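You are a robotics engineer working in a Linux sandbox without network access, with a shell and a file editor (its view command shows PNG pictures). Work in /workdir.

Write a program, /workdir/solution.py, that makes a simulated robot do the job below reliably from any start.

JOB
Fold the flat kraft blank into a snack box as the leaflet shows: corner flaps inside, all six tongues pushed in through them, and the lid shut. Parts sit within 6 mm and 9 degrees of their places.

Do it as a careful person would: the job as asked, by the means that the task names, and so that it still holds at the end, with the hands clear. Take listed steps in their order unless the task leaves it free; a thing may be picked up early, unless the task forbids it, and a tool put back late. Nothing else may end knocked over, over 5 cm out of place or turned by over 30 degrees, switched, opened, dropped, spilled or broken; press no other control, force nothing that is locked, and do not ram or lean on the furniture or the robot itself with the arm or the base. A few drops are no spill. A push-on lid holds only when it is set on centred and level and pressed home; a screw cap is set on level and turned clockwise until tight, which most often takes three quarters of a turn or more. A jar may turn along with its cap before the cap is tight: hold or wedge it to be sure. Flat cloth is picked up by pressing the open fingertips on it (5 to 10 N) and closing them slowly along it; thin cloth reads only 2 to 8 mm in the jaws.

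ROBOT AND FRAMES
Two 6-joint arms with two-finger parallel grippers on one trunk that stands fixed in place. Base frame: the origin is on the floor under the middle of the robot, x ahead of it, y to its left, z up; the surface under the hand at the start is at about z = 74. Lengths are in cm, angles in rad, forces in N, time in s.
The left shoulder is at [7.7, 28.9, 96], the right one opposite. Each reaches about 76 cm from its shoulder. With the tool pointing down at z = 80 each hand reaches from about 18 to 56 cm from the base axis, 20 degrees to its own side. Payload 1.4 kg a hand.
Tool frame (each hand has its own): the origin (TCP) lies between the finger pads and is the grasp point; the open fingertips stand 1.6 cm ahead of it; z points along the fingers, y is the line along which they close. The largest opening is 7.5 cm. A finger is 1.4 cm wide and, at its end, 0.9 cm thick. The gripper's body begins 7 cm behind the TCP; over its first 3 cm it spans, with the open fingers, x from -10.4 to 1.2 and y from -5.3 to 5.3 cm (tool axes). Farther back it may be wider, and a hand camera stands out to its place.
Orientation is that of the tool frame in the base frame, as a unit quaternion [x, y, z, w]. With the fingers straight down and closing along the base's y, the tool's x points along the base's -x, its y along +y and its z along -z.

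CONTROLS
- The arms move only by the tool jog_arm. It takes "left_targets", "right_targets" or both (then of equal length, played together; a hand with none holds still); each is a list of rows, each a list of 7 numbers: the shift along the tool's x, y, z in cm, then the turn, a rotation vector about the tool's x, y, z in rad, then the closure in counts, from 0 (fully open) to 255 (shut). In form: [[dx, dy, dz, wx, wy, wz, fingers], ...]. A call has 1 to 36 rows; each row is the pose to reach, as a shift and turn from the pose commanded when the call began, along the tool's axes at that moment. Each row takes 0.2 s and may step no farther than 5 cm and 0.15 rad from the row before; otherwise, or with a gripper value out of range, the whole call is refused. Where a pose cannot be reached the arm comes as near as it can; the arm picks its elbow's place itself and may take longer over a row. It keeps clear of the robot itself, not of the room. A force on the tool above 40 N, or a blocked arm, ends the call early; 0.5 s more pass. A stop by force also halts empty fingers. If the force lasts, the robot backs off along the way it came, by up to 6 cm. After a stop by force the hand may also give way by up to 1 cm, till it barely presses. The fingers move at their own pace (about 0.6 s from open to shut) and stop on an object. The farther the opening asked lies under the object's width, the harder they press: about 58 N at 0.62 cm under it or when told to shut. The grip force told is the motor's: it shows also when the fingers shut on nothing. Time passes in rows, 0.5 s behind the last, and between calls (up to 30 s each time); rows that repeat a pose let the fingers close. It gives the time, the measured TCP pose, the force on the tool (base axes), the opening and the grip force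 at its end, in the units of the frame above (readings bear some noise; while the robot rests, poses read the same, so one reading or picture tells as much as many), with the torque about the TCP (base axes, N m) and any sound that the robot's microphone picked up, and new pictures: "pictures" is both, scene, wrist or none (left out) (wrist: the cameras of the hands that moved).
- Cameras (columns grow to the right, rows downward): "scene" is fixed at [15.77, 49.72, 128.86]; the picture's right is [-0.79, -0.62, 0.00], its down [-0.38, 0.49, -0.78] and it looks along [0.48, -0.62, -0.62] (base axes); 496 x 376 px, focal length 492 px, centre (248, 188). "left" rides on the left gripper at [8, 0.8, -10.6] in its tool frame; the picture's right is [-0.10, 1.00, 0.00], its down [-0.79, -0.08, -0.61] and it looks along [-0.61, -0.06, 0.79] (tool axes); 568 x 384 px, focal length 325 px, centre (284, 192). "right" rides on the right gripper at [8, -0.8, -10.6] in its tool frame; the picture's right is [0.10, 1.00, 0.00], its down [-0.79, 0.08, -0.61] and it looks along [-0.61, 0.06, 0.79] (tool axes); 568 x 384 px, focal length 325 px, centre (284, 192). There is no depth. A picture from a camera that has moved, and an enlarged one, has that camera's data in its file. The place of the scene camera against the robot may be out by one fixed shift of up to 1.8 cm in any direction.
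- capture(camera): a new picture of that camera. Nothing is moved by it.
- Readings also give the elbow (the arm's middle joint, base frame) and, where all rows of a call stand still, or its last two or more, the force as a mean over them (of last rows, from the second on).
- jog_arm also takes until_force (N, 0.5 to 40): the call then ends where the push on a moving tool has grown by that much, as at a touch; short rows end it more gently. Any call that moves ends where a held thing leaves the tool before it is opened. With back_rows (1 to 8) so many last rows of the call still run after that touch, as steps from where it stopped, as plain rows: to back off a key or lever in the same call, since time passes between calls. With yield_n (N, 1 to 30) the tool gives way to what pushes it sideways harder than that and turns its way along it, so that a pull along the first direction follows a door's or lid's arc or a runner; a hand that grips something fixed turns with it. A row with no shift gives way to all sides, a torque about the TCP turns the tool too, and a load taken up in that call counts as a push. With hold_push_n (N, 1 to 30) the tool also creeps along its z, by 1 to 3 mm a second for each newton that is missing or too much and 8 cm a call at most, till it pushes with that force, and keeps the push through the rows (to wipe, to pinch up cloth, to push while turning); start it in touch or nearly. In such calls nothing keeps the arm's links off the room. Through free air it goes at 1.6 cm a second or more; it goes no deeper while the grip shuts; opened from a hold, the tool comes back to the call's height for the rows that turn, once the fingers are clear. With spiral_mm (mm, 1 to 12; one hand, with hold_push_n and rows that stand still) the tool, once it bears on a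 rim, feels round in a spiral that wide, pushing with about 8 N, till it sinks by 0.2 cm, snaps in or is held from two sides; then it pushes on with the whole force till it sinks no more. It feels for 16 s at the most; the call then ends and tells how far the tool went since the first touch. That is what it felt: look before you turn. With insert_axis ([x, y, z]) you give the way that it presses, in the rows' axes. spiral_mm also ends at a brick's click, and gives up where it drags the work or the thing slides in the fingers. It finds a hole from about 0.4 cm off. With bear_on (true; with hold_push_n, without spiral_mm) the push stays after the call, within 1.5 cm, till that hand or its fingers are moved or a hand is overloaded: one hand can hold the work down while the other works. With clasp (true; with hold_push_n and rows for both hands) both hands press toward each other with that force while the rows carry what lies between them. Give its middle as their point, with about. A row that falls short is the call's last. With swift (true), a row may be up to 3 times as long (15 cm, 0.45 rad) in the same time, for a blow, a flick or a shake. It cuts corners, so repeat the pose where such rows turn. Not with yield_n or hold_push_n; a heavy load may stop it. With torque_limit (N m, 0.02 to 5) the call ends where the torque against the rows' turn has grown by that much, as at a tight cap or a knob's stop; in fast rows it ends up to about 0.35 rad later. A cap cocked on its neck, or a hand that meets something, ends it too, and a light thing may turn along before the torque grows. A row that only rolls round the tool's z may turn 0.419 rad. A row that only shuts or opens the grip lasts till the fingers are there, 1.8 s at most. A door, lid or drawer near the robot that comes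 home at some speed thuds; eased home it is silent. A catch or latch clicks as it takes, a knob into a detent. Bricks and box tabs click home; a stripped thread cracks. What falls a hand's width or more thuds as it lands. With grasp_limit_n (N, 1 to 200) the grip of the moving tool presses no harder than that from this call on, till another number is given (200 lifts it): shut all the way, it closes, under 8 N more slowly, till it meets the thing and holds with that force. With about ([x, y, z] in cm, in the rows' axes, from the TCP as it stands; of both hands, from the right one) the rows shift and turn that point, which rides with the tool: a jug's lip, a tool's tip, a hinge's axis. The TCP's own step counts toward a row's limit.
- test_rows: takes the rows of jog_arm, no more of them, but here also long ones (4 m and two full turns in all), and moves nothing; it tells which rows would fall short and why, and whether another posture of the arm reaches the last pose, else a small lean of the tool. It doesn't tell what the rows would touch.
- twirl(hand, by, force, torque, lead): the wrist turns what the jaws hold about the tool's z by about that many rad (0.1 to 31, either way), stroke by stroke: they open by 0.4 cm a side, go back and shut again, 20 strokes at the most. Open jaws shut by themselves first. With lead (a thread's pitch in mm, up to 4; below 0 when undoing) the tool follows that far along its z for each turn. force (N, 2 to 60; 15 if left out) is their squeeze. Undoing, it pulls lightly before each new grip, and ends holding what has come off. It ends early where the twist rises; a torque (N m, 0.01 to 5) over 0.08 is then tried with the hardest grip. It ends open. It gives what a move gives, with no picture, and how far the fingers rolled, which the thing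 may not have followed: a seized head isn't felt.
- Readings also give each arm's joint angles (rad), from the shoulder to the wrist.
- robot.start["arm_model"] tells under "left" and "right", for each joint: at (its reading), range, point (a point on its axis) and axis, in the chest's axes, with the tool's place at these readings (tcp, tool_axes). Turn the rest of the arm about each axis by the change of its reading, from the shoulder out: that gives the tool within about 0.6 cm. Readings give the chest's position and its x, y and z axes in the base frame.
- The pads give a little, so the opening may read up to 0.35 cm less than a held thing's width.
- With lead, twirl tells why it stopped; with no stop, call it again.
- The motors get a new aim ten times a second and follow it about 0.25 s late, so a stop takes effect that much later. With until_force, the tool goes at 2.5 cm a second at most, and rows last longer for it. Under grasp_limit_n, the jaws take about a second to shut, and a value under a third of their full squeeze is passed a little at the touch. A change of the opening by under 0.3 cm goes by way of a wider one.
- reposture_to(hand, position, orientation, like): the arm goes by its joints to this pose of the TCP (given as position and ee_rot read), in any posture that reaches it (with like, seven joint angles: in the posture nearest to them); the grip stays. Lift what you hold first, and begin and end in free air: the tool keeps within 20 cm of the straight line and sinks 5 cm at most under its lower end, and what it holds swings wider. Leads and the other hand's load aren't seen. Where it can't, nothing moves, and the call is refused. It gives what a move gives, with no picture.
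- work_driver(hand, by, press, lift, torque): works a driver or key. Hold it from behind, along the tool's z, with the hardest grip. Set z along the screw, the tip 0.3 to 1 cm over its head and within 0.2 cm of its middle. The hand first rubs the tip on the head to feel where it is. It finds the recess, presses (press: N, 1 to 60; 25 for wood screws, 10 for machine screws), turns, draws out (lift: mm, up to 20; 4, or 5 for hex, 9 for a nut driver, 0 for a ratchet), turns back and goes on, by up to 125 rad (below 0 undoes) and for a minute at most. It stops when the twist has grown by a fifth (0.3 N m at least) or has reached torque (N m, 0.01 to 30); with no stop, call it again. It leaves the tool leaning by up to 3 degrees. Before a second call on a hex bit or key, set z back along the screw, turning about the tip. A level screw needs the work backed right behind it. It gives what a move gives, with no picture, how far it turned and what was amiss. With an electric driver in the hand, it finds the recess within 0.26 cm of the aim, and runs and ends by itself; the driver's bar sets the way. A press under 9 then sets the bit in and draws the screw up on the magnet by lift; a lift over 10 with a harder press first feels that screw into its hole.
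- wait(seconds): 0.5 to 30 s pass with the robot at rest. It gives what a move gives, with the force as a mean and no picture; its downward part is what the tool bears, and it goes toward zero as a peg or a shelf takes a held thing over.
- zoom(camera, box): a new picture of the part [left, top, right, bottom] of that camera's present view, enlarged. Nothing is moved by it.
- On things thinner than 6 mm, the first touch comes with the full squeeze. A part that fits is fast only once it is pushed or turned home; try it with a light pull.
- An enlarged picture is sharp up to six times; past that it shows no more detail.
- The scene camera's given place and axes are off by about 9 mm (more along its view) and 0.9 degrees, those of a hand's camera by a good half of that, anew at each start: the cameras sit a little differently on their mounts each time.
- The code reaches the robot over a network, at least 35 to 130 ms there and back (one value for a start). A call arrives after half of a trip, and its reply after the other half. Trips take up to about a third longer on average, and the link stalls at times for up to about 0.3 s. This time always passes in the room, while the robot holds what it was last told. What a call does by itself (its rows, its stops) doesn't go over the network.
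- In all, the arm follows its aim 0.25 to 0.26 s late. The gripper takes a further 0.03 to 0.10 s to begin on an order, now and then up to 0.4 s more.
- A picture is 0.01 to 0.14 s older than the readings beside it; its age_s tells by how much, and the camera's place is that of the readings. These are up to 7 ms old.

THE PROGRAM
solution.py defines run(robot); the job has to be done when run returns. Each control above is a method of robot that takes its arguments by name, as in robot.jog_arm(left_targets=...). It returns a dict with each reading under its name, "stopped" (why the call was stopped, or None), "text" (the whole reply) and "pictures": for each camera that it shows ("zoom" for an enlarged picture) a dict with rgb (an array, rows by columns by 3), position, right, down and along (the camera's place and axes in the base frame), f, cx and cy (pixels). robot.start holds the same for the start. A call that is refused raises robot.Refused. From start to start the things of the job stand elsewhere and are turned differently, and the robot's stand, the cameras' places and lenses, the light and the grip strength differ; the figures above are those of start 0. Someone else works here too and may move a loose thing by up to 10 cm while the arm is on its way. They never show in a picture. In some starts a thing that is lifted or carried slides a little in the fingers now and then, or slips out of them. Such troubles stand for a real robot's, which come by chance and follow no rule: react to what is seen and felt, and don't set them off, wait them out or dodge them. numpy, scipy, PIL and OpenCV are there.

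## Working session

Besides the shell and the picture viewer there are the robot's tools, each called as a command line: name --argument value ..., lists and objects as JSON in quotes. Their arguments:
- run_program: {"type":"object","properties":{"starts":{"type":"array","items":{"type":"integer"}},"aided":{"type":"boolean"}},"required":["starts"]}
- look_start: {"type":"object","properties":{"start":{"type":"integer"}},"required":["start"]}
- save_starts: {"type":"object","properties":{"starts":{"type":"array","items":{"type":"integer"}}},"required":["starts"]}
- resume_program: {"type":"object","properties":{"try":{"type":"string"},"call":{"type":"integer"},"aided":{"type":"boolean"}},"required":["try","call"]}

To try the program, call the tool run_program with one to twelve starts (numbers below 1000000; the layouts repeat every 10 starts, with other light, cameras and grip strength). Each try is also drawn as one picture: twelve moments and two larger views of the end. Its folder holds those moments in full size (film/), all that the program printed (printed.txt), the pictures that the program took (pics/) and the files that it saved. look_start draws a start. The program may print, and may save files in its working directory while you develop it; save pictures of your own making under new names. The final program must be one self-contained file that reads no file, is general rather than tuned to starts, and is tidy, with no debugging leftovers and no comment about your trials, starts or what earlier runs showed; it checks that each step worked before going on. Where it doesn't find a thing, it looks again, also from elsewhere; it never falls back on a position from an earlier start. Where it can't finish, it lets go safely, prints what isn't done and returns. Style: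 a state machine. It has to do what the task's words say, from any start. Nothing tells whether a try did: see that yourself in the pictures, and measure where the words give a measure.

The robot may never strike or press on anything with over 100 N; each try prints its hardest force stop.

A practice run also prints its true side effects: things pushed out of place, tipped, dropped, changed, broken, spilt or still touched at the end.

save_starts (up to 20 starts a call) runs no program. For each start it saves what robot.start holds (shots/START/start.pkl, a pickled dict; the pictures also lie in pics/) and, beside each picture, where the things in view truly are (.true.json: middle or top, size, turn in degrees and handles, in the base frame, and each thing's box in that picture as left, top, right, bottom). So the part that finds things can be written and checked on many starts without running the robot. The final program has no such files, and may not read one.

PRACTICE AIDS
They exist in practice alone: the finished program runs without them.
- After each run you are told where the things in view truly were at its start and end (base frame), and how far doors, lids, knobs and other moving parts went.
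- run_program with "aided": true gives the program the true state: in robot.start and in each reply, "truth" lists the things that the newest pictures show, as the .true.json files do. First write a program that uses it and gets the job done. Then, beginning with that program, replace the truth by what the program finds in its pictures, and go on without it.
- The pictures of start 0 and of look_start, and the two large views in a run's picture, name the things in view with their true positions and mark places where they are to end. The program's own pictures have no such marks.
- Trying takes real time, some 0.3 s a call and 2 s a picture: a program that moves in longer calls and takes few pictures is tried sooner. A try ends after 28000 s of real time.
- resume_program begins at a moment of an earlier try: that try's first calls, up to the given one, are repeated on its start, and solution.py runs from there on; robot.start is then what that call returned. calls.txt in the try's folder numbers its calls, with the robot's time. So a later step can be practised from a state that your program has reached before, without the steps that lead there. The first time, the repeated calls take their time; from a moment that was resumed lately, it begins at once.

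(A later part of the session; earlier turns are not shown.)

```bash
cd /workdir; cat src/a_geom.py src/b_arm.py src/c_card.py
```

```text
from devhook import DEV  # DEV
from collections import Counter
from contextlib import suppress
from copy import copy
from itertools import product

import cv2
import numpy as np
from scipy.ndimage import gaussian_filter1d, maximum_filter
from scipy.sparse.csgraph import dijkstra
from scipy.spatial.transform import Rotation
from scipy.stats import siegelslopes

# ---------------------------------------------------------------- geometry

X, Y, Z = np.eye(3)
TABLE = 74.0
RANDOM = np.random.default_rng(0)


def vec(*parts):
    return np.array(parts, float)


def unit(v):
    v = np.asarray(v, float)
    return v / np.linalg.norm(v)


def skew(v):
    return np.array([[0, -v[2], v[1]], [v[2], 0, -v[0]], [-v[1], v[0], 0.0]])


def rot(v):
    """The rotation matrix of a rotation vector."""
    angle = np.linalg.norm(v)
    if angle < 1e-12:
        return np.eye(3)
    k = skew(np.asarray(v) / angle)
    return np.eye(3) + np.sin(angle) * k + (1 - np.cos(angle)) * k @ k


def rotvec(matrix):
    return Rotation.from_matrix(matrix).as_rotvec()


def turn(axis, degrees):
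    return rot(unit(axis) * np.radians(degrees))


class Pose:
    """A rigid frame. `a @ b` chains frames, or carries points out of frame a."""

    def __init__(self, p=(0, 0, 0), R=np.eye(3)):
        self.p, self.R = np.array(p, float), np.array(R, float)

    def __matmul__(self, other):
        if isinstance(other, Pose):
            return Pose(self.p + self.R @ other.p, self.R @ other.R)
        return np.asarray(other, float) @ self.R.T + self.p

    def inv(self):
        return Pose(-self.R.T @ self.p, self.R.T)

    def shifted(self, by):
        return Pose(self.p + by, self.R)

    def backed(self, distance):
        return self.shifted(-distance * self.R[:, 2])

    def toward(self, other, share):
        return Pose(self.p + share * (other.p - self.p), self.R @ rot(share * rotvec(self.R.T @ other.R)))

    def gap(self, other):
        return np.linalg.norm(other.p - self.p), np.linalg.norm(rotvec(self.R.T @ other.R))


def hinge(point, axis, degrees):
    R = turn(axis, degrees)
    return Pose(point - R @ point, R)


def aim(z, x=None, y=None):
    """Tool axes with the fingers along z, and x or y as near as can be to the one given."""
    z = unit(z)
    if x is None:
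        x = np.cross(y, z)
    x = unit(x - z * np.dot(x, z))
    return np.c_[x, np.cross(z, x), z]
from a_geom import *  # DEV

# ---------------------------------------------------------------- arm model

TIP = 1.6  # Hand poses in this program are those of the fingertips, this far ahead of the TCP.
JOINT_LOW = vec(-2.583, -1.536, 0.035, -1.536, 0.035, -2.059)
JOINT_HIGH = vec(3.019, 2.059, 3.054, 1.536, 3.107, 2.059)
JOINT_SQUARE = vec(0, 0, np.pi / 2, np.pi / 2, np.pi / 2, 0)
UPPER_ARM, FOREARM, FOREARM_RISE, WRIST_DROP = 26.4, 24.5, 6.0, 7.4
WRIST_IN_HAND = vec(-4.4, 0, -16.625 - TIP)
LINK_MASS = vec(0, 1.47, 0.98, 0.47, 0.4, 0.6)
DOWN = np.diag([-1.0, 1, -1])

# What is calibrated: joint zeros, shift and turn of the arm's foot, sag per N m, shift and turn of the camera.
ZEROS, FOOT, SAG, MOUNT = slice(0, 6), slice(6, 12), slice(12, 16), slice(16, 22)
CAL_MEAN = np.r_[np.zeros(12), np.radians([0.05, 0.05, 0.5, 0.3]), np.zeros(6)]
CAL_SPREAD = np.r_[np.radians([1.5, 1.5, 1.5, 3, 3, 3]), 1, 1, 0.7, np.radians([0.6, 0.8, 0.5]),
                   np.radians([0.1, 0.15, 0.3, 0.3]), 0.4, 0.4, 0.7, np.radians([0.7, 0.7, 0.7])]


class ArmModel:
    """Kinematics of one arm, both as its motors read and, after calibration, as it truly is."""

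    def __init__(self, side):
        self.side = side
        y = 30.0 * side
        self.points = np.array([[6, y, 91.9], [8, y, 96], [8, y, 122.4],
                                [32.5, y, 128.4], [36.45, y, 121], [32.5, y, 117.5]])
        self.axes = np.array([-side * Z, Y, Y, Y, side * X, side * Z])
        self.square = Pose((28.1, y, 104.375 - TIP), DOWN)
        self.cal = CAL_MEAN.copy()
        self.mount = Pose()

    def forward(self, q):
        """The hand's pose, and each joint's point and axis."""
        R, t, points, axes = np.eye(3), np.zeros(3), [], []
        for point, axis, angle in zip(self.points, self.axes, q - JOINT_SQUARE):
            points.append(R @ point + t)
            axes.append(R @ axis)
            step = rot(axis * angle)
            R, t = R @ step, t + R @ (point - step @ point)
        return Pose(t, R) @ self.square, np.array(points), np.array(axes)

    def inverse(self, p, R):
        """Joint angles for hand places p and axes R, one or many. They are NaN beyond the arm's length."""
        wrist = p + R @ WRIST_IN_HAND - vec(6, 30 * self.side, 96)
        swing = np.arctan2(wrist[..., 1], wrist[..., 0])
        c, s = np.cos(swing)[..., None], np.sin(swing)[..., None]
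        ahead, aside, above = c * R[..., 0, :] + s * R[..., 1, :], c * R[..., 1, :] - s * R[..., 0, :], R[..., 2, :]
        pitch, yaw = np.arctan2(-ahead[..., 2], -above[..., 2]), np.arcsin(np.clip(aside[..., 2], -1, 1))
        lead = np.cos(pitch)[..., None] * ahead - np.sin(pitch)[..., None] * above
        out = np.hypot(wrist[..., 0], wrist[..., 1]) - 2 + WRIST_DROP * np.sin(pitch)
        up = wrist[..., 2] + WRIST_DROP * np.cos(pitch)
        fore, span = np.hypot(FOREARM, FOREARM_RISE), np.hypot(out, up)
        with np.errstate(invalid="ignore"):
            elbow = np.arccos((UPPER_ARM ** 2 + fore ** 2 - span ** 2) / (2 * UPPER_ARM * fore))
            shoulder = np.arctan2(out, up) - np.arcsin(fore * np.sin(elbow) / span)
        bend = np.pi / 2 - elbow + np.arctan2(FOREARM_RISE, FOREARM)
        roll = np.arctan2(-lead[..., 1], -lead[..., 0])
        return JOINT_SQUARE + np.stack([-self.side * swing, shoulder, bend, pitch - shoulder - bend,
                                        self.side * yaw, self.side * roll], -1)

    def load(self, q):
        """Gravity's torque on joints 2 to 5."""
        pose, points, axes = self.forward(q)
        centres = np.array([points[0], (points[1] + points[2]) / 2, (points[2] + points[3]) / 2,
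                            points[4], points[5], pose @ (-4, 0, -10.6)])
        return np.array([-0.0981 * np.cross(LINK_MASS[j:] @ (centres[j:] - points[j]), Z) @ axes[j]
                         for j in range(1, 5)])

    def slack(self, q):
        return self.cal[ZEROS] + np.r_[0, self.cal[SAG] * (self.load(q) - vec(10.5, 4.8, 0, 0)), 0]

    def foot(self):
        R = rot(self.cal[FOOT][3:])
        return Pose(self.points[0] - R @ self.points[0] + self.cal[FOOT][:3], R)

    def true_pose(self, q):
        return self.foot() @ self.forward(q + self.slack(q))[0]

    def joints_for(self, pose, margin=0.03):
        """The motor angles that truly bring the hand to a pose, or None."""
        pose = self.foot().inv() @ pose
        q = self.inverse(pose.p, pose.R)
        if np.isnan(q).any():
            return None
        q = q - self.slack(q - self.cal[ZEROS])
        return q if np.all(q > JOINT_LOW + margin) and np.all(q < JOINT_HIGH - margin) else None

    def camera_in_hand(self):
        return Pose(self.mount.p + self.cal[MOUNT][:3], rot(self.cal[MOUNT][3:]) @ self.mount.R)

    def camera(self, q):
        return self.true_pose(q) @ self.camera_in_hand()

    def camera_slopes(self, q):
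        """How the camera shifts and turns, in base axes, with each calibrated number."""
        hand, points, axes = self.forward(q + self.slack(q))
        eye = hand @ self.camera_in_hand().p
        joints = np.r_[np.cross(axes, eye - points).T, axes.T]
        none = np.zeros((3, 3))
        foot = np.block([[np.eye(3), -skew(eye - self.points[0])], [none, np.eye(3)]])
        sag = joints[:, 1:5] * (self.load(q) - vec(10.5, 4.8, 0, 0))
        return np.c_[joints, foot, sag, np.block([[hand.R, none], [none, hand.R]])]
from b_arm import *  # DEV

# ---------------------------------------------------------------- the card

# The blank's plan, in cm: the origin is the middle of the floor, x runs to the right wall, y to the lid.
# Each part has its parent, a point of its crease, the way it lies from there and its rectangle.
PARTS = {
    "back": (None, (0, 0), (0, 0), (-6.77, 6.77, 5.7, 12.1)),
    "floor": ("back", (0, 5.7), (0, -1), (-6.9, 6.9, -5.7, 5.7)),
    "front": ("floor", (0, -5.7), (0, -1), (-6.77, 6.77, -12.0, -5.7)),
    "lid": ("back", (0, 12.1), (0, 1), (-7.53, 7.53, 12.1, 23.9)),
    "lip": ("lid", (0, 23.9), (0, 1), (-7.38, 7.38, 23.9, 26.8)),
}
SIDES = {"L": -1, "R": 1}
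HOLES, TONGUES = {}, {}


def d_shape(middle, way, width, length):
    """The outline of a hole or tongue, from the middle of its straight side."""
    middle, way, radius = vec(*middle), vec(*way), width / 2
    across = vec(way[1], -way[0]) * radius
    arc = [middle + way * (length - radius + radius * np.sin(a)) + across * np.cos(a)
           for a in np.linspace(0, np.pi, 9)]
    return np.array([middle + across] + arc + [middle - across])


def add_side(n, s):
    for name, parent, near, far, low, high in (
            ("wall", "floor", 6.9, 13.2, -5.7, 5.7), ("frontflap", "front", 6.77, 12.27, -11.9, -5.85),
            ("backflap", "back", 6.77, 10.17, 5.85, 11.9), ("skirt", "lid", 7.53, 10.43, 12.4, 23.88),
            ("lidflap", "lip", 7.38, 11.0, 24.02, 26.77)):
        PARTS[name + n] = (parent, (s * near, (low + high) / 2), (s, 0), (*sorted((s * near, s * far)), low, high))
    for name, parent, x, y, width, length in (
            ("fronttongue", "wall", 12.37, -3.9, 1.84, 1.71), ("backtongue", "wall", 12.37, 3.9, 1.84, 1.71),
            ("lidtongue", "skirt", 9.86, 21.72, 1.46, 1.35)):
        PARTS[name + n] = (parent + n, (s * x, y), (-s, 0), None)
        TONGUES[name + n] = d_shape((s * x, y), (-s, 0), width, length)
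    HOLES["frontflap" + n] = d_shape((s * 8.57, -11.39), (0, 1), 2.1, 2.04)
    HOLES["backflap" + n] = d_shape((s * 8.57, 11.39), (0, -1), 2.1, 2.04)
    HOLES["lidflap" + n] = d_shape((s * 9.54, 26.37), (0, -1), 1.7, 1.65)


for side_name, side_sign in SIDES.items():
    add_side(side_name, side_sign)
NAMES = list(PARTS)
PANELS = [name for name in NAMES if PARTS[name][3]]
AS_CUT = dict.fromkeys(NAMES, 0.0) | dict.fromkeys(("front", "wallL", "wallR", "skirtL", "skirtR", "lip"), 12.0)


def creases_to(name):
    return [name] + creases_to(PARTS[name][0]) if PARTS[name][0] else []


MOVED_BY = np.array([[crease in creases_to(name) for crease in NAMES] for name in NAMES], float)


class Card:
    """The card's state: the pose of its back wall's plane and the angle of every crease, in degrees."""

    def __init__(self, pose, angles):
        self.pose, self.angles = pose, dict(angles)
        self.frames, self.creases = {"back": pose}, {"back": (pose.p, np.zeros(3))}
        for name in NAMES[1:]:
            parent, point, way, _ = PARTS[name]
            point, axis, frame = vec(*point, 0), vec(way[1], -way[0], 0), self.frames[parent]
            self.frames[name] = frame @ hinge(point, axis, angles[name])
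            self.creases[name] = (frame @ point, frame.R @ axis)

    def folded(self, **angles):
        return Card(self.pose, self.angles | angles)

    def moved(self, pose):
        return Card(pose, self.angles)

    def upright(self):
        """Whether the box stands on its floor, rather than lying on its back wall."""
        return self.pose.R[2, 1] > 0.7

    def at(self, name, point, off=0.0):
        """Where a point of a part is, or a point so far off its inner face."""
        return self.frames[name] @ (*point, off)

    def corners(self, name):
        x0, x1, y0, y1 = PARTS[name][3]
        return self.frames[name] @ [(x0, y0, 0), (x1, y0, 0), (x1, y1, 0), (x0, y1, 0)]

    def hides(self, eye, points, margin=0.12):
        """Which points lie behind a panel, seen from the eye."""
        hidden = np.zeros(len(points), bool)
        for name in PANELS:
            x0, x1, y0, y1 = PARTS[name][3]
            back = self.frames[name].inv()
            start, ends = back @ eye, back @ points
            crossing = (start[2] * ends[:, 2] < 0) & (np.abs(ends[:, 2]) > 0.06)
            share = start[2] / np.where(crossing, start[2] - ends[:, 2], 1)
            x, y = (start[:2] + (ends[:, :2] - start[:2]) * share[:, None]).T
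            hidden |= crossing & (x > x0 - margin) & (x < x1 + margin) & (y > y0 - margin) & (y < y1 + margin)
        return hidden

    def edge_points(self):
        """Points along all edges and creases, and the direction of the line at each."""
        R = np.array([self.frames[name].R for name in NAMES])[EDGE_PART]
        p = np.array([self.frames[name].p for name in NAMES])[EDGE_PART]
        return np.einsum("nij,nj->ni", R, EDGE_POINT) + p, np.einsum("nij,nj->ni", R, EDGE_WAY)

    def free_edges(self):
        """Which edge points show as a step in brightness rather than as a dark groove."""
        bent = np.array([name in TONGUES and self.angles[name] > 12 for name in NAMES])
        return (EDGE_KIND == RIM) | bent[EDGE_OWNER]


RIM, CREASE, SLIT = range(3)


def trace_edges():
    rows = []

    def line(name, a, b, kind, trim=0.0, owner=None):
        a, b = vec(*a, 0), vec(*b, 0)
        length = np.linalg.norm(b - a) - 2 * trim
        count = max(1, round(length / 0.35))
        rows.extend((NAMES.index(name), NAMES.index(owner or name), kind,
                     *(a + unit(b - a) * (trim + (k + 0.5) * length / count)), *unit(b - a)) for k in range(count))

    def on_crease(name, middle, axis):
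        _, point, way, _ = PARTS[name]
        return way[axis] != 0 and abs(middle[axis] - point[axis]) < 0.01

    for name in PANELS:
        x0, x1, y0, y1 = PARTS[name][3]
        ring = [(x0, y0), (x1, y0), (x1, y1), (x0, y1), (x0, y0)]
        for a, b in zip(ring, ring[1:]):
            middle, axis = (vec(*a) + b) / 2, int(a[1] == b[1])
            if on_crease(name, middle, axis):
                line(name, a, b, CREASE, 0.12)
            elif not any(PARTS[child][0] == name and on_crease(child, middle, axis) for child in PANELS):
                line(name, a, b, RIM, 0.12)
    for name, outline in HOLES.items():
        for a, b in zip(outline, np.roll(outline, 1, 0)):
            line(name, a, b, RIM)
    for name, outline in TONGUES.items():
        for a, b in zip(outline, outline[1:]):
            line(name, a, b, SLIT)
            line(PARTS[name][0], b, a, SLIT, owner=name)
    rows = np.array(rows)
    return *rows[:, :3].astype(int).T, rows[:, 3:6], rows[:, 6:]


EDGE_PART, EDGE_OWNER, EDGE_KIND, EDGE_POINT, EDGE_WAY = trace_edges()
```

```bash
cd /workdir; cat src/d_vision.py src/e_motion.py
```

```text
from c_card import *  # DEV

# ---------------------------------------------------------------- seeing

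STILL = (0, 0, 0, 0, 0, 0)
DARK = 80  # The robot is darker than this, and grey where shaded card is brown.


def stated_pose(picture):
    u, _, v = np.linalg.svd(np.c_[picture["right"], picture["down"], picture["along"]])
    return Pose(picture["position"], u @ v)


class View:
    """A picture and the pose of its camera."""

    def __init__(self, picture, pose):
        self.rgb, self.pose, self.prior = picture["rgb"], pose, pose
        self.f, self.centre = picture["f"], vec(picture["cx"], picture["cy"]) - 0.5
        self.size = vec(*self.rgb.shape[1::-1])
        self.tone = np.log(self.rgb.astype("f4") + 12)
        smooth = cv2.blur(self.rgb, (3, 3)).astype("f4")
        robot = (smooth.max(2) < DARK) & (smooth[..., 0] < 1.35 * smooth[..., 2] + 3)
        self.dark = cv2.dilate(cv2.erode(robot.astype("u1"), np.ones((3, 3))), np.ones((9, 9))) > 0
        self.fields = {}

    def project(self, points):
        """Pixels, and the points in the camera's axes."""
        seen = (points - self.pose.p) @ self.pose.R
        return self.centre + self.f * seen[..., :2] / np.maximum(seen[..., 2:], 1), seen

    def inside(self, pixels, seen, border=3):
        return np.all((pixels > border) & (pixels < self.size - 1 - border), -1) & (seen[..., 2] > 2)

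    def lines(self, card):
        """Of the card's edge points that face this camera: number, place, pixel, direction, place in the camera."""
        points, ways = card.edge_points()
        index = np.flatnonzero(~card.hides(self.pose.p, points))
        pixels, seen = self.project(points[index])
        along = self.project(points[index] + 0.05 * ways[index])[0] - pixels
        return index, points[index], pixels, along / (np.linalg.norm(along, axis=1)[:, None] + 1e-9), seen

    def read(self, image, pixels):
        return cv2.remap(image, pixels[..., 0].astype("f4"), pixels[..., 1].astype("f4"),
                         cv2.INTER_LINEAR, borderMode=cv2.BORDER_REPLICATE)

    def edge_field(self, blur):
        """The direction of the edges at each pixel, as the cosine and sine of twice its angle."""
        if blur not in self.fields:
            smooth = cv2.GaussianBlur(self.tone, (0, 0), 1.2)
            gx, gy = cv2.Sobel(smooth, cv2.CV_32F, 1, 0) / 8, cv2.Sobel(smooth, cv2.CV_32F, 0, 1) / 8
            xx, yy, xy = (gx * gx).sum(2), (gy * gy).sum(2), (gx * gy).sum(2)
            field = np.stack([yy - xx, -2 * xy], -1) / (xx + yy + 2e-4)[..., None]
            field[self.dark] = 0
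            self.fields[blur] = cv2.GaussianBlur(field, (0, 0), blur) - cv2.GaussianBlur(field, (0, 0), 5 * blur)
        return self.fields[blur]

    def agreement(self, points, ways, blur, toll):
        """How well lines through the points lie on edges of the picture. Each point in open view costs a toll."""
        pixels, seen = self.project(points)
        du, dv = np.moveaxis(self.project(points + 0.05 * ways)[0] - pixels, -1, 0)
        u, v = np.moveaxis(np.clip(pixels + 0.5, 0, self.size - 1).astype(int), -1, 0)
        field = self.edge_field(blur)[v, u]
        value = (field[..., 0] * (du * du - dv * dv) + field[..., 1] * 2 * du * dv) / (du * du + dv * dv + 1e-9)
        return ((value - toll) * (self.inside(pixels, seen) & ~self.dark[v, u])).sum(-1)

    def align(self, card, reach=60):
        """Turn and shift the camera so that the card's lines lie roughly on those of the picture."""
        half = reach // 2
        field = cv2.resize(self.edge_field(1.5), None, fx=0.5, fy=0.5, interpolation=cv2.INTER_AREA)
        shape, field = field.shape, np.pad(field, ((half, half), (half, half), (0, 0)))
        _, _, pixels, along, seen = self.lines(card)
        angle, best = np.arctan2(along[:, 1], along[:, 0]), (-np.inf,)
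        for roll in np.radians(np.arange(-7.5, 7.6, 1.5)):
            for scale in (0.94, 0.97, 1, 1.03, 1.06):
                moved = (pixels - self.centre) @ rot(Z * roll)[:2, :2].T * scale + self.centre
                ok = self.inside(moved, seen)
                cells, twice = (moved[ok] / 2).astype(int), 2 * (angle[ok] + roll)
                stencil = np.zeros(shape, "f4")
                np.add.at(stencil, (cells[:, 1], cells[:, 0]), np.c_[np.cos(twice), np.sin(twice)])
                _, score, _, (u, v) = cv2.minMaxLoc(cv2.matchTemplate(field, stencil, cv2.TM_CCORR))
                best = max(best, (score, roll, scale, 2 * (u - half), 2 * (v - half)))
        _, roll, scale, du, dv = best
        self.pose = self.pose @ Pose(R=rot(vec(dv / self.f, -du / self.f, -roll)))
        self.pose = self.prior = self.pose.backed(np.median(seen[:, 2]) * (1 / scale - 1))

    def match(self, card, reach):
        """Look across each line of the card for the picture's edge, within reach pixels."""
        lines = self.lines(card)
        index, points, pixels, along, seen = (item[self.inside(lines[2], lines[4])] for item in lines)
        if not len(index):
            return None
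        across, steps = np.c_[-along[:, 1], along[:, 0]], np.arange(-reach - 4, reach + 4.01, 0.5)
        rays = pixels[:, None] + steps[:, None] * across[:, None]
        profile = sum(self.read(self.tone, rays + k * along[:, None]) for k in (-1.5, 0, 1.5)) / 3
        dark = self.read(self.dark.astype("f4"), rays) > 0.5
        step = 2 * np.linalg.norm(gaussian_filter1d(profile, 1.6, axis=1, order=1), axis=2)
        groove = 12 * gaussian_filter1d(profile.mean(2), 2.4, axis=1, order=2)
        strength = np.where(card.free_edges()[index, None], step, groove)
        before, at, after, steps = strength[:, :-2], strength[:, 1:-1], strength[:, 2:], steps[1:-1]
        peak = (at > before) & (at >= after) & (at > 0.008) & ~dark[:, 1:-1] & (np.abs(steps) <= reach)
        trust = np.where(peak, at / (np.abs(at) + 0.03), 0)
        pick = np.arange(len(index)), (trust * np.exp(-0.85 * (steps / reach) ** 2)).argmax(1)
        bend = np.minimum(before[pick] - 2 * at[pick] + after[pick], -1e-9)
        offset = steps[pick[1]] + 0.5 * np.clip(0.5 * (before[pick] - after[pick]) / bend, -0.5, 0.5)
        slope = np.c_[across, -(across * seen[:, :2]).sum(1) / seen[:, 2]] * self.f / seen[:, 2:]
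        return dict(index=index, points=points, slope=slope @ self.pose.R.T, offset=offset, trust=trust[pick],
                    open=~dark[:, dark.shape[1] // 2], scale=self.f / seen[:, 2])


class Fit:
    """Fits the card's pose and creases, and the cameras' poses, to the edges in some views.

    Each is held to its first value within a spread: cm and degrees for poses, degrees for creases."""

    def __init__(self, card, views, pose_spread, crease_spread, view_spread, reaches=(10, 7, 5, 3, 3, 2)):
        self.prior, self.card, self.views = card, card, [copy(view) for view in views]
        in_radians = vec(1, 1, 1, *np.radians([1, 1, 1]))
        spread = np.r_[vec(*pose_spread) * in_radians, np.radians([crease_spread.get(n, 0) for n in NAMES]),
                       np.tile(vec(*view_spread) * in_radians, len(views))]
        self.weight = 1 / np.maximum(spread, 1e-5) ** 2
        for reach in reaches:
            self.step(reach)
        self.matches = [view.match(self.card, 2) for view in self.views]

    def drift(self):
        def apart(now, then):
            return np.r_[now.p - then.p, rotvec(now.R @ then.R.T)]
        return np.concatenate([apart(self.card.pose, self.prior.pose),
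                               np.radians([self.card.angles[n] - self.prior.angles[n] for n in NAMES])]
                              + [apart(view.pose, view.prior) for view in self.views])

    def step(self, reach):
        card, first = self.card, 6 + len(NAMES)
        pivots, axes = (np.array([card.creases[name][k] for name in NAMES]) for k in (0, 1))
        blocks = [np.zeros((0, len(self.weight) + 3))]
        for k, view in enumerate(self.views):
            found = view.match(card, reach)
            if found is None:
                continue
            slope, points = found["slope"], found["points"]
            rows = np.zeros((len(slope), len(self.weight)))
            rows[:, :6] = np.c_[slope, np.cross(points - card.pose.p, slope)]
            rows[:, 6:first] = ((np.cross(points, slope) @ axes.T - slope @ np.cross(axes, pivots).T)
                                * MOVED_BY[EDGE_PART[found["index"]]])
            rows[:, first + 6 * k:first + 6 * k + 6] = -np.c_[slope, np.cross(points - view.pose.p, slope)]
            noise = np.hypot(max(0.35 * reach, 0.6), 0.025 * found["scale"])
            blocks.append(np.c_[rows, found["offset"], found["trust"], noise])
        table = np.vstack(blocks)
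        rows, (offset, trust, noise) = table[:, :-3], table[:, -3:].T
        drift, change = self.drift(), np.zeros(len(self.weight))
        for _ in range(5):
            weight = 0.25 * trust / (noise ** 2 + 2 * (offset - rows @ change) ** 2)
            self.information = rows.T @ (rows * weight[:, None]) + np.diag(self.weight)
            change = np.linalg.solve(self.information, rows.T @ (weight * offset) - self.weight * drift)
        self.card = Card(Pose(card.pose.p + change[:3], rot(change[3:6]) @ card.pose.R),
                         {n: card.angles[n] + np.degrees(d) for n, d in zip(NAMES, change[6:first])})
        for view, d in zip(self.views, change[first:].reshape(-1, 6)):
            view.pose = Pose(view.pose.p + d[:3], rot(d[3:]) @ view.pose.R)

    def support(self, names=NAMES):
        """How many of the edge points of these parts lie on an edge, and how many are in open view."""
        hits = shown = 0
        for found in filter(None, self.matches):
            mine = np.isin(EDGE_PART[found["index"]], [NAMES.index(name) for name in names]) & found["open"]
            hits += np.sum(mine & (found["trust"] > 0) & (np.abs(found["offset"]) < 0.8 + 0.03 * found["scale"]))
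            shown += np.sum(mine)
        return int(hits), int(shown)

    def merit(self):
        hits, shown = self.support()
        return hits - 0.6 * shown

    def share(self, names=NAMES):
        hits, shown = self.support(names)
        return hits / shown if shown else 0.0


def scan_crease(card, name, views):
    """The card with one crease at the angle that the pictures bear out best. The lid may droop over the table's edge."""
    mine = MOVED_BY[EDGE_PART, NAMES.index(name)] > 0

    def score(folded):
        points, ways = (item[mine] for item in folded.edge_points())
        shown = [~folded.hides(view.pose.p, points) for view in views]
        return sum(view.agreement(points[k], ways[k], 1.5, 0.15) for view, k in zip(views, shown))

    return max((card.folded(**{name: angle}) for angle in range(-16 * (name == "lid"), 135, 2)), key=score)


def search_table(card, views, reach, swing, count=4):
    """The likeliest places of the card within a reach in cm and a swing in degrees of where it was."""
    points, ways = card.edge_points()
    middle, steps = points.mean(0), np.arange(-reach, reach + 0.1, 0.7)
    shifts = np.stack(np.meshgrid(steps, steps, [0]), -1).reshape(-1, 3)
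    shown = [np.flatnonzero(~card.hides(view.pose.p, points))[::4] for view in views]
    turns = [hinge(middle, Z, angle) for angle in np.arange(-swing, swing + 1, 3)]
    scores = np.array([sum(view.agreement(way @ points[k] + shifts[:, None], ways[k] @ way.R.T, 4, 0.03)
                           for view, k in zip(views, shown)) for way in turns])
    peaks = np.argwhere(scores == maximum_filter(scores.reshape(len(turns), len(steps), -1), 5).reshape(scores.shape))
    peaks = peaks[np.argsort(-scores[tuple(peaks.T)])[:count]]
    return [card.moved(turns[i].shifted(shifts[j]) @ card.pose) for i, j in peaks]


def find_card(card, view, swing):
    """The card, anywhere round where it is expected, in a view whose camera is only roughly known."""
    guesses = search_table(card, [view], 18, swing)
    return max((Fit(guess, [view], (2, 2, 0, 0, 0, 6), {}, (0.7, 0.7, 1, 1, 1, 1)) for guess in guesses), key=Fit.merit)


def mend(fit, refine, doubtful, others=()):
    """Try other angles for the doubtful creases, and for those of the others that the pictures do not bear out."""
    for name in NAMES[1:]:
        hits, shown = fit.support([name])
        if name in doubtful or (name in others and shown >= 10 and hits < 0.8 * shown):
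            other = scan_crease(fit.card, name, fit.views)
            if abs(other.angles[name] - fit.card.angles[name]) > 2:
                other = refine(other)
                fit = other if other.merit() > fit.merit() + 8 * (name not in doubtful) else fit
    return fit


def recognise(card, views, doubtful, others):
    """Fit the card to some views, starting from how it is expected to be."""
    spread = (0.5, 0.5, 0.1, 2, 2, 3) if card.upright() else (0.5, 0.5, 0.03, 0.3, 0.3, 3)

    def refine(guess):
        return Fit(guess, views, spread, dict.fromkeys(PANELS[1:], 4), np.repeat((0.03, 0.1), 3))

    best = refine(card)
    if best.share() > 0.6:
        best = mend(best, refine, doubtful, others)
    if best.share() < 0.85:
        guesses = [best] + [refine(guess) for guess in search_table(card, views, 12, 36)]
        best = mend(max(guesses, key=Fit.merit), refine, doubtful, others)
    return best


def gauge_tongue(card, tongue, view, free=(), most=135):
    """A tongue's angle in an enlarged view of it, or 0 where nothing stands out of its opening."""
    view.align(card)
    fit = Fit(card, [view], STILL, dict.fromkeys(free, 3), (0.3, 0.3, 0.3, 1, 1, 1), (20, 14, 10, 7, 5))
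    card, view = fit.card, fit.views[0]
    outline = np.pad(TONGUES[tongue], ((0, 0), (0, 1)))
    rim = view.project(card.frames[PARTS[tongue][0]] @ outline)[0]
    view.dark = view.dark | (cv2.polylines(np.zeros(view.dark.shape, "u1"), [rim.astype("i4")], True, 1, 16) > 0)
    view.fields = {}
    ways = np.repeat(np.diff(outline, axis=0), 5, 0)
    points = np.repeat(outline[:-1], 5, 0) + ways * np.resize(np.arange(0.1, 1, 0.2), len(ways))[:, None]
    angles, scores = np.arange(10, most), []
    for angle in angles:
        folded = card.folded(**{tongue: angle})
        frame = folded.frames[tongue]
        shown = ~folded.hides(view.pose.p, frame @ points, 0)
        scores.append(view.agreement((frame @ points)[shown], ways[shown] @ frame.R.T, 3, 0.05))
    DEV.note("gauge", tongue, angles[np.argmax(scores)], max(scores))  # DEV
    return angles[np.argmax(scores)] if max(scores) > 4 else 0
from d_vision import *  # DEV

# ---------------------------------------------------------------- moving

SHUT, OPEN, WIDEST = 0.0, 7.5, 7.5
FRICTION = vec(2, 5.5, 3.5, 4.5, 3.5, 3.3) / 1000  # How far each joint trails its command, in rad.
STIFFNESS = vec(80, 80, 80, 10, 10, 10) * 100  # Of each joint, in N cm a rad.
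LEVERS = vec(40, 35, 30, 22, 18, 9)  # About how far the hand moves with each joint, in cm a rad.
MOST_LEAD = 8.5  # An arm that trails its command by much more than this, in cm, counts as blocked.


class Trouble(Exception):
    """A step did not go as planned."""


class Hand:
    """One arm: its model, what it was last told and what it last read."""

    def __init__(self, name, reply):
        self.name, self.model = name, ArmModel(1 if name == "left" else -1)
        self.read(reply)
        self.resync()
        self.gap = OPEN

    def read(self, reply):
        self.reading = Pose(reply[self.name + "_position"],
                            Rotation.from_quat(reply[self.name + "_ee_rot"]).as_matrix())
        q = np.delete(vec(*reply[self.name + "_joint angles"]), 2)
        pose, points, axes = self.model.forward(q)
        tcp = pose.backed(TIP).p
        slopes = np.cross(axes, tcp - points).T
        self.q = q + slopes.T @ np.linalg.solve(slopes @ slopes.T + 100 * np.eye(3), self.reading.p - tcp)
        self.opening, self.force = reply[self.name + "_opening"], vec(*reply[self.name + "_force"])

    def resync(self):
        self.sent, self.goal, self.trim = self.reading, self.q, np.zeros(6)
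        self.push = self.pushing = np.zeros(3)

    @property
    def pose(self):
        return self.model.true_pose(self.q)

    @property
    def target(self):
        return self.model.true_pose(self.goal)

    def joints_for(self, pose):
        q = self.model.joints_for(pose)
        if q is None:
            raise Trouble(f"the {self.name} hand cannot reach {pose.p.round(1)}")
        return q

    def row(self, q, gap):
        """Take the next aim, led by what friction holds back. Gives the TCP's pose and the closure."""
        moving = np.clip(np.abs(q - self.goal) / FRICTION, 0, 1)
        self.trim = self.trim + moving * (np.sign(q - self.goal) * FRICTION - self.trim)
        self.goal, self.gap = q, gap
        self.pushing = self.pushing + np.clip(self.push - self.pushing, -1.5, 1.5)
        lead = self.levers(q) @ self.pushing / STIFFNESS
        lead = self.trim + lead * MOST_LEAD / max(np.abs(lead) @ LEVERS, MOST_LEAD)
        return self.model.forward(q + lead)[0].backed(TIP), 255 * (1 - gap / WIDEST)

    def levers(self, q):
        pose, points, axes = self.model.forward(q)
        return np.cross(axes, pose.p - points)

    def line(self, poses, step=1.0, gap=None):
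        """Joint angles and openings along straight lines through the poses."""
        track, last = [], self.target
        for pose in poses:
            shift, angle = last.gap(pose)
            count = max(1, int(np.ceil(max(shift / step, angle / min(0.11, 0.1 * step)))))
            track += [self.joints_for(last.toward(pose, (k + 1) / count)) for k in range(count)]
            last = pose
        return [(q, self.gap if gap is None else gap) for q in track]

    def swing(self, joints, gap=None):
        """Joint angles and openings along straight lines in joint space. The opening changes half way."""
        whole, start = [], self.goal
        for end in joints:
            count = 1
            while True:
                track = [start + (end - start) * k / count for k in range(count + 1)]
                poses = [self.model.forward(q)[0] for q in track]
                worst = max(max(shift / 3.2, angle / 0.125) for shift, angle in map(Pose.gap, poses, poses[1:]))
                if worst <= 1:
                    break
                count = max(count + 1, int(count * worst))
            whole, start = whole + track[1:] + [end], end
        return [(q, self.gap if gap is None or 2 * k + 1 < len(whole) else gap) for k, q in enumerate(whole)]


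class Rig:
    """The robot with its two hands and three cameras."""

    def __init__(self, robot):
        self.robot = robot
        self.left, self.right = self.hands = Hand("left", robot.start), Hand("right", robot.start)
        for hand in self.hands:
            picture = robot.start["pictures"][hand.name]
            hand.model.mount = hand.reading.backed(-TIP).inv() @ stated_pose(picture)
            hand.lens = vec(picture["f"], picture["cx"], picture["cy"])

    def other(self, hand):
        return self.right if hand is self.left else self.left

    def call(self, control, **arguments):
        try:
            reply = getattr(self.robot, control)(**arguments)
        except self.robot.Refused as refusal:
            for hand in self.hands:
                hand.resync()
            raise Trouble(f"a call was refused: {refusal}") from refusal
        if "left_position" in reply:
            for hand in self.hands:
                hand.read(reply)
        return reply

    def play(self, tracks, rest=0, **options):
        """Run the hands along their tracks together. A shorter track waits at its end."""
        count = max(map(len, tracks.values())) + rest
        for first in range(0, count, 36):
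            targets = {}
            for hand, track in tracks.items():
                back, rows = hand.sent.inv(), []
                for k in range(first, min(first + 36, count)):
                    hand.sent, closure = hand.row(*track[min(k, len(track) - 1)])
                    shift = back @ hand.sent
                    rows.append([*map(float, shift.p), *map(float, rotvec(shift.R)), int(round(closure))])
                targets[hand.name + "_targets"] = rows
            reply = self.call("jog_arm", **targets, **options)
            if reply["stopped"] or "out of reach" in reply["text"]:
                for hand in tracks:
                    hand.resync()
                raise Trouble(f"a move ended early: {reply['stopped'] or reply['text']}")
        return reply

    def move(self, hand, *poses, step=1.0, gap=None, rest=0):
        return self.play({hand: hand.line(poses, step, gap)}, rest)

    def grip(self, hand, gap, **options):
        return self.play({hand: [(hand.goal, gap)]}, 1, **options)

    def press(self, hand, force):
        """Let a hand that touches something push on it with this force from now on."""
        hand.push = np.array(force, float)
        self.play({hand: [(hand.goal, hand.gap)]}, int(np.abs(hand.push - hand.pushing).max() / 1.5))

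    def settle(self, hand, within=0.08, tries=3):
        """Lead the command until the hand has come to its goal."""
        for _ in range(tries):
            if np.linalg.norm(hand.target.p - hand.pose.p) < within:
                break
            hand.trim = np.clip(hand.trim + 0.9 * (hand.goal - hand.q), -0.03, 0.03)
            self.play({hand: [(hand.goal, hand.gap)]})

    def picture(self, camera, box=None):
        if box is None:
            return self.call("capture", camera=camera)["pictures"][camera]
        return self.call("zoom", camera=camera, box=[int(edge) for edge in box])["pictures"]["zoom"]

    def view(self, hand, box=None):
        """What a hand's camera shows, once the arm has come to rest."""
        for _ in range(4):
            before = hand.q
            self.call("wait", seconds=0.5)
            if np.abs(hand.q - before).max() < 0.002:
                break
        return View(self.picture(hand.name, box), hand.model.camera(hand.q))

    def scene(self):
        picture = self.picture("scene")
        return View(picture, stated_pose(picture))

    def close_up(self, hand, point, radius):
        """An enlarged view of what lies within a radius of a point."""
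        seen = hand.model.camera(hand.q).inv() @ point
        half = radius * hand.lens[0] / seen[2] * vec(1.48, 1)
        middle = np.clip(hand.lens[0] * seen[:2] / seen[2] + hand.lens[1:], half, 2 * hand.lens[1:] - half)
        return self.view(hand, np.r_[middle - half, middle + half])
```

```bash
cd /workdir; cat src/f_calib.py src/g_plan.py
```

```text
from e_motion import *  # DEV

# ---------------------------------------------------------------- calibration and the table


class Calibration:
    """Gathers what the hand cameras saw of the still blank, and fits the arm models and the blank's place to it."""

    def __init__(self, hands, card):
        self.hands, self.card, self.sights = hands, card, []

    def count(self, hand):
        return sum(self.hands[k] is hand for k, _, _, _ in self.sights)

    def views(self):
        for _, _, seen, view in self.sights:
            view.pose = self.card.pose @ seen
        return [view for _, _, _, view in self.sights]

    def add_sight(self, hand, view):
        """Keep a view if it shows the blank and agrees with the others."""
        for reach in (100,) if self.count(hand) < 3 else (0, 60):
            trial = copy(view)
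            if reach:
                trial.align(self.card, reach)
            fit = Fit(self.card, [trial], STILL, {}, (1, 1, 1, 3, 3, 3), (14, 10, 7, 5, 3, 3, 2, 2))
            hits, shown = fit.support()
            DEV.note("calib", hand.name, reach, hits, shown, fit.views[0].pose.p - view.pose.p)  # DEV
            if hits >= max(200, 0.75 * shown):
                view.fields = {}
                self.sights.append((self.hands.index(hand), hand.q, self.card.pose.inv() @ fit.views[0].pose, view))
                if self.solve() > 1.3:
                    DEV.note("outlier")  # DEV
                    self.sights.pop()
                    self.solve()
                return

    def solve(self):
        """Gives the misfit that is left, which is about 1 for good sights."""
        size = len(CAL_MEAN)
        for _ in range(3):
            rows = [np.c_[np.diag(1 / np.tile(CAL_SPREAD, 2)), np.zeros((2 * size, 3))],
                    np.c_[np.zeros((3, 2 * size)), np.eye(3) / 100]]
            misses = [(CAL_MEAN - hand.model.cal) / CAL_SPREAD for hand in self.hands] + [np.zeros(3)]
            for k, q, seen, _ in self.sights:
                model, seen = self.hands[k].model, self.card.pose @ seen
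                camera, slopes = model.camera(q), np.zeros((6, 2 * size + 3))
                slopes[:, k * size:(k + 1) * size] = model.camera_slopes(q)
                slopes[:, -3:] = -np.c_[np.eye(6)[:, :2], np.r_[np.cross(Z, seen.p - self.card.pose.p), Z]]
                weigh = np.block([[np.eye(3) / 0.07, -skew(18 * seen.R[:, 2]) / 0.07],
                                  [np.zeros((3, 3)), np.eye(3) / 0.0025]])
                rows.append(weigh @ slopes)
                misses.append(weigh @ np.r_[seen.p - camera.p, rotvec(seen.R @ camera.R.T)])
            change = np.linalg.lstsq(np.vstack(rows), np.concatenate(misses), rcond=None)[0]
            for k, hand in enumerate(self.hands):
                hand.model.cal += change[k * size:(k + 1) * size]
            pose = self.card.pose
            self.card = self.card.moved(Pose(pose.p + (*change[-3:-1], 0), rot(Z * change[-1]) @ pose.R))
        return np.sqrt(np.sum(np.square(misses[3:])) / (6 * len(self.sights) + 1))


def leaning_board(foot, slope=0.0):
    """Points on a board that leans away from the robot. Its foot runs through (foot, 0) at a slope against y."""
    return np.array([(foot + slope * y + 0.4 * z, y, TABLE + z) for y in range(-30, 46, 2) for z in range(0, 27, 2)])


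class Table:
    """The table round the blank, mapped by its colour: its near edge, its left end and what stands on it.

    What is of a deeper colour than the wood is a low thing; what is paler beyond the blank is the leaflet."""

    def __init__(self, card, views):
        xs, ys = np.arange(22, 82, 0.5), np.arange(-44, 44, 0.5)
        cells = np.stack(np.broadcast_arrays(xs[:, None], ys, TABLE), -1)
        hues, shown = [], []
        for view in views:
            pixels, seen = view.project(cells)
            hues.append(-np.diff(view.read(cv2.blur(view.tone, (3, 3)), pixels)))
            shown.append(view.inside(pixels, seen) & (view.read(view.dark.astype("f4"), pixels) < 0.5)
                         & ~card.hides(view.pose.p, cells.reshape(-1, 3) - 0.2 * Z, 0.6).reshape(cells.shape[:2]))
        hues, shown = np.array(hues), np.array(shown)
        near = np.linalg.norm(cells - card.at("back", (0, 6)), axis=-1) < 22
        hues -= np.median(hues[shown & near & np.all(hues > (0.1, 0.14), -1)], 0)

        def mostly(kind):
            cells = ((kind & shown).sum(0) > 0.6 * shown.sum(0)).astype("u1")
            return cv2.morphologyEx(cells, cv2.MORPH_OPEN, np.ones((3, 3))) > 0

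        wood, deep, pale = (mostly(kind) for kind in (np.all(np.abs(hues) < (0.09, 0.15), -1),
                                                      hues[..., 1] > 0.2, hues[..., 1] < -0.15))
        ahead = wood[:, np.abs(ys) < 24]
        self.edge = np.percentile(xs[ahead.argmax(0)[ahead.any(0)]], 20)
        patches = cv2.connectedComponents((wood | (near & ~shown.any(0))).astype("u1"))[1]
        top = patches == np.bincount(patches[near & wood]).argmax()
        rows = top[(xs > self.edge + 1) & (xs < self.edge + 28)]
        self.end = np.percentile(ys[::-1][rows[:, ::-1].argmax(1)], 85)
        beyond = (pale & (xs[:, None] > self.edge + 22))[:, np.abs(ys - self.end + 22) < 14]
        feet = np.c_[ys[np.abs(ys - self.end + 22) < 14], xs[beyond.argmax(0)]][beyond.any(0)]
        slope, self.foot = siegelslopes(feet[:, 1], feet[:, 0]) if len(feet) > 9 else (0, xs[-1])
        self.low = cells[::2, ::2][(deep & (xs[:, None] > self.edge) & (ys < self.end - 30))[::2, ::2]]
        aside = [(x, y, TABLE + 4) for x in self.edge + np.arange(14, 40, 2) for y in self.end + np.arange(5, 22, 2)]
        self.things = np.vstack([self.low + 3.6 * Z, self.low[::3] + 1.5 * Z, leaning_board(self.foot, slope), aside])
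        DEV.table(self, wood, deep, pale, slope)  # DEV
from f_calib import *  # DEV

# ---------------------------------------------------------------- keeping clear

TIP_HALF, TIP_THICK, TIP_LENGTH = 0.7, 0.9, 1.3
# The steps of a finger behind its tip: least x, most x, thickness, and from where to where along z.
FINGER_STEPS = ((-3.3, 0.7, 1.05, -3.0, -TIP_LENGTH), (-4.8, 0.7, 1.7, -4.7, -3.0),
                (-7.8, 0.8, 2.4, -6.4, -4.7), (-10.4, 1.0, 2.8, -8.1, -6.4))
# The body, the motor, the camera's bar and the camera: least x, most x, half width, and from where to where along z.
BODY_BLOCKS = ((-10.4, 1.2, 5.3, -11.6, -8.1), (-7.5, -1.3, 3.1, -18.0, -11.6),
               (-1.3, 7.0, 1.5, -14.5, -11.5), (6.2, 10.8, 2.9, -15.8, -11.4))
GRID_LOW, GRID_STEP, GRID_SIZE = vec(-15, 0, -22), 0.2, (150, 55, 130)
ARM_RADII = vec(3.4, 4, 4, 4.6, 4.3, 4.3, 4.3, 5.5, 4.5, 4.5, 4.5)
BENCH = vec(14.2, 90.5)  # The front and the top of what the arms stand on.


def wanted_room(z):
    """The clearance that a part of the hand should have, by its place along the fingers."""
    return 0.3 + 0.09 * np.abs(z)


class HandShape:
    """The hand at one opening, but for its fingertips: a table of distances, and points on its surface."""

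    known = {}

    @classmethod
    def of(cls, gap):
        gap = round(2 * gap) / 2
        if gap not in cls.known:
            cls.known[gap] = cls(gap)
        return cls.known[gap]

    def __init__(self, gap):
        boxes = [((x0, gap / 2, z0), (x1, gap / 2 + t, z1)) for x0, x1, t, z0, z1 in FINGER_STEPS]
        boxes += [((x0, -half, z0), (x1, half, z1)) for x0, x1, half, z0, z1 in BODY_BLOCKS]
        axes = np.ix_(*(GRID_LOW[k] + GRID_STEP * (np.arange(GRID_SIZE[k], dtype="f4") + 0.5) for k in range(3)))
        distance, skin, corners = np.inf, [], []
        for low, high in boxes:
            x, y, z = (np.maximum(low[k] - axes[k], axes[k] - high[k]) for k in range(3))
            outside = np.sqrt(np.maximum(x, 0) ** 2 + np.maximum(y, 0) ** 2 + np.maximum(z, 0) ** 2)
            distance = np.minimum(distance, outside + np.minimum(np.maximum(np.maximum(x, y), z), 0))
            grid = np.stack(np.meshgrid(*(np.linspace(a, b, int((b - a) / 1.6) + 2) for a, b in zip(low, high))), -1)
            ends = ((grid == low) | (grid == high)).sum(-1)
            skin.append(grid[ends > 0])
            corners.append(grid[ends == 3])
        self.lack = (wanted_room(axes[2]) - distance).astype("f4").ravel()
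        skin.append([(0, gap / 2 + 0.3, 0)])
        self.skin, self.corners = (np.unique(np.vstack([np.vstack(v), np.vstack(v) * (1, -1, 1)]), axis=0)
                                   for v in (skin, corners))

    def shortfall(self, p, R, points):
        """For each hand pose, by how much the nearest of the points is too near."""
        local = (points[None] - p[:, None]).astype("f4") @ R.astype("f4")
        local[..., 1] = np.abs(local[..., 1])
        cells = np.clip((local - GRID_LOW.astype("f4")) / GRID_STEP, 0, np.array(GRID_SIZE, "f4") - 1).astype("i4")
        return self.lack[(cells[..., 0] * GRID_SIZE[1] + cells[..., 1]) * GRID_SIZE[2] + cells[..., 2]].max(1, initial=-9)


def arm_spheres(model, q, p, R):
    """The middles of spheres that cover the arm from its wrist to its shoulder."""
    angles = q - JOINT_SQUARE
    swing, pitches = -model.side * angles[:, :1], np.cumsum(angles[:, 1:4], 1).T[..., None]
    out = np.cos(swing) * X + np.sin(swing) * Y
    ahead, up = np.cos(pitches) * out - np.sin(pitches) * Z, np.sin(pitches) * out + np.cos(pitches) * Z
    wrist, shoulder = p + R @ WRIST_IN_HAND, vec(6, 30 * model.side, 96) + 2 * out
    return np.stack([wrist, wrist + 8 * ahead[2] - 0.5 * up[2], wrist + 5 * ahead[2] + 4 * up[2]]
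                    + [wrist + WRIST_DROP * up[2] - 6 * k * ahead[1] for k in range(4)]
                    + [shoulder + UPPER_ARM * k / 4 * up[0] for k in (4, 3, 2, 1)], 1)


def spread_card():
    """Points over all panels, each with the distance from the fingertips within which it counts."""
    rows = []
    for name in PANELS:
        x0, x1, y0, y1 = PARTS[name][3]
        nx, ny = 4 * int((x1 - x0) / 1.4 + 1), 4 * int((y1 - y0) / 1.4 + 1)
        for i in range(nx + 1):
            for j in range(ny + 1):
                level = (i % 2 + j % 2 == 0) + (i % 4 + j % 4 == 0) + (i in (0, nx) or j in (0, ny))
                rows.append((NAMES.index(name), x0 + (x1 - x0) * i / nx, y0 + (y1 - y0) * j / ny, 0,
                             (4.5, 9, 99, 99)[level]))
    rows = np.array(rows)
    return rows[:, 0].astype(int), rows[:, 1:4], rows[:, 4]


SKIN_PART, SKIN_POINT, SKIN_RANGE = spread_card()


def card_skin(card, near, without=()):
    R = np.array([card.frames[name].R for name in NAMES])[SKIN_PART]
    points = np.einsum("nij,nj->ni", R, SKIN_POINT) + np.array([card.frames[name].p for name in NAMES])[SKIN_PART]
    wanted = ~np.isin(SKIN_PART, [NAMES.index(name) for name in without])
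    return points[wanted & (np.linalg.norm(points - near, axis=1) < SKIN_RANGE)]


class Room:
    """What one hand has to keep clear of, besides the card: the table, standing things and the other arm."""

    def __init__(self, hand, things, other=None, places=()):
        """The other arm is taken to be at all of its places, each given by joint angles and opening."""
        self.model, self.things, self.spheres = hand.model, things, np.full((len(ARM_RADII), 3), 999.0)
        for q, gap in places:
            pose = other.model.true_pose(q)
            self.things = np.vstack([self.things, pose @ HandShape.of(gap).skin])
            self.spheres = np.vstack([self.spheres, arm_spheres(other.model, q[None], pose.p[None], pose.R[None])[0]])

    def joints(self, p, R):
        back = self.model.foot().inv()
        return self.model.inverse(back @ p, back.R @ R) - self.model.cal[ZEROS]

    def shortfall(self, q, p, R, gap, points):
        """For each pose, by how much the hand or arm comes too near to anything, in cm."""
        shape, middle = HandShape.of(gap), p.mean(0)
        points = np.vstack([points, self.things])
        points = points[np.linalg.norm(points - middle, axis=1) < 32 + np.ptp(p, axis=0).max()]
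        heights = p[:, 2:] + R[:, 2] @ shape.corners.T - TABLE
        arm = arm_spheres(self.model, q, p, R)
        body = np.concatenate([arm, (p[:, None] + (R @ [(-4.4, -7.5, -1.5, 8.5), (0,) * 4,
                                                        (-14, -9, -9, -13.5)]).transpose(0, 2, 1))], 1)
        radii = np.r_[ARM_RADII, 3.5, 5.5, 5.5, 3]
        between = np.linalg.norm(body[:, :, None] - self.spheres, axis=3) - radii[:, None]
        between -= np.resize(ARM_RADII, len(self.spheres))
        near = np.linalg.norm(arm[:, :5, None] - points[::5], axis=3).min(2, initial=99) - ARM_RADII[:5]
        bench = np.linalg.norm(np.maximum(body[..., ::2] - BENCH, 0), axis=2) - radii - 3 * (np.arange(len(radii)) == 0)
        return np.max([shape.shortfall(p, R, points), (wanted_room(shape.corners[:, 2]) - heights).max(1),
                       3 * (2 - bench.min(1)), 10 * (-1.2 - q[:, 3]),
                       1.2 - between.min((1, 2)), 1.2 - near.min(1), (2 + TABLE + ARM_RADII - arm[..., 2]).max(1)], 0)


class Touch:
    """A station of a stroke: the card as it then is, and where the hand is to be.

    The hand's point `lead` lies at the point. With a normal, the fingertips stand on the plane through the point.
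    `finger` picks one finger of an open hand. The tool's axes are those of the stroke, turned by `ride`.
    The parts in `without` are meant to be touched."""

    def __init__(self, card, point, normal=None, gap=SHUT, finger=0, lead=(0, 0, 0), ride=np.eye(3), without=()):
        self.card, self.point, self.normal, self.ride = card, point, normal, ride
        self.gap, self.finger, self.without = gap, finger, without
        self.lead = vec(*lead) + finger * (gap + TIP_THICK) / 2 * Y

    def place(self, axes):
        R = self.ride @ axes
        p = self.point - R @ self.lead
        if self.normal is not None:
            half = vec(TIP_HALF, TIP_THICK / 2 if self.finger else TIP_THICK + self.gap / 2, 0)
            p = p + (np.abs(self.normal @ R) @ half)[..., None] * self.normal
        return p, R

    def pose(self, axes=np.eye(3)):
        return Pose(*self.place(axes))


def stroke_cost(room, touches, R=np.eye(3)[None], liking=lambda R: 0):
    """The cost of a stroke with each of the tool axes R, and its worst shortfall of clearance."""
    cost, worst = np.zeros(len(R)) + liking(R), np.full(len(R), -np.inf)
    places = [touch.place(R) for touch in touches]
    joints = [room.joints(*place) for place in places]
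    spare = np.min([np.minimum(q - JOINT_LOW, JOINT_HIGH - q).min(1) for q in joints], 0)
    stretch = np.min([q[:, 2] for q in joints], 0)
    cost += np.where(spare > 0.07, 3 * np.maximum(0.25 - spare, 0) + np.maximum(0.7 - stretch, 0), np.inf)
    for k in np.argsort([min(k % 3, 1) for k in range(len(touches))], kind="stable"):
        live = np.flatnonzero(cost + 3 * np.maximum(worst, 0) < np.min(cost) + 8)
        worst[np.setdiff1d(np.arange(len(R)), live)] = np.inf
        if len(live):
            touch = touches[k]
            lack = room.shortfall(joints[k][live], places[k][0][live], places[k][1][live], touch.gap,
                                  card_skin(touch.card, places[k][0][live].mean(0), touch.without))
            worst[live] = np.maximum(worst[live], lack)
    return cost + 3 * np.maximum(worst, 0) + 0.3 * np.maximum(worst, -1), worst


def find_way(room, start, end, gap, card):
    """Joint angles from which to which the arm swings to get from start to end without touching anything."""
    model = room.model

    def lack(joints):
        poses = [model.true_pose(q) for q in joints]
        p, R = np.array([pose.p for pose in poses]), np.array([pose.R for pose in poses])
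        points = card_skin(card, p[p[:, 2].argmin()])
        tips = p[:, None] + R[:, None, :, 1] * vec(-0.5, 0.5)[:, None] * gap
        near = np.linalg.norm(tips[:, :, None] - points, axis=3).min((1, 2))
        return np.max([room.shortfall(np.array(joints), p, R, gap, points), 1.8 - near, TABLE + 1.5 - p[:, 2]], 0)

    def free(a, b):
        count = int(np.abs(nodes[a] - nodes[b]) @ LEVERS / 1.5) + 2
        joints = nodes[a] + np.linspace(0, 1, count)[:, None] * (nodes[b] - nodes[a])
        allowed = np.max([ends[k] - np.abs(joints - nodes[k]) @ LEVERS / 12 for k in (0, 1)], 0)
        return np.all(lack(joints) < np.maximum(allowed, 0) + 0.15)

    def offer(q):
        if q is not None and lack([q])[0] < np.maximum(ends - np.abs(q - nodes[:2]) @ LEVERS / 12, 0).max():
            nodes.append(q)

    nodes, ends, verdicts = [start, end], lack([start, end]) + 0.2, {}
    for attempt in range(7):
        for _ in range(30):
            share = RANDOM.choice([0, 1, RANDOM.uniform()], p=(0.35, 0.35, 0.3))
            near = model.true_pose(start + share * (end - start))
            reach = RANDOM.uniform(2, 9 + 4 * attempt)
            pose = near.backed(reach * RANDOM.uniform()).shifted(reach * (RANDOM.uniform() * Z + RANDOM.normal(0, 0.2, 3)))
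            q = model.joints_for(Pose(pose.p, rot(RANDOM.normal(0, 0.02 * reach, 3)) @ pose.R), 0.08)
            offer(q)
            if q is not None and attempt > 1:
                offer(q - np.eye(6)[0] * RANDOM.uniform(0.1, 0.6))
        lengths = np.abs(np.array(nodes)[:, None] - nodes) @ LEVERS + 3
        for pair, verdict in verdicts.items():
            lengths[pair] *= verdict
        for _ in range(150):
            before = dijkstra(lengths, indices=0, return_predecessors=True)[1]
            if before[1] < 0:
                break
            way = [1]
            while way[0]:
                way.insert(0, before[way[0]])
            for a, b in zip(way, way[1:]):
                if (a, b) not in verdicts:
                    verdicts[a, b] = verdicts[b, a] = free(a, b)
                if not verdicts[a, b]:
                    lengths[a, b] = lengths[b, a] = 0
                    break
            else:
                return [nodes[k] for k in way[1:]]
    return None
```

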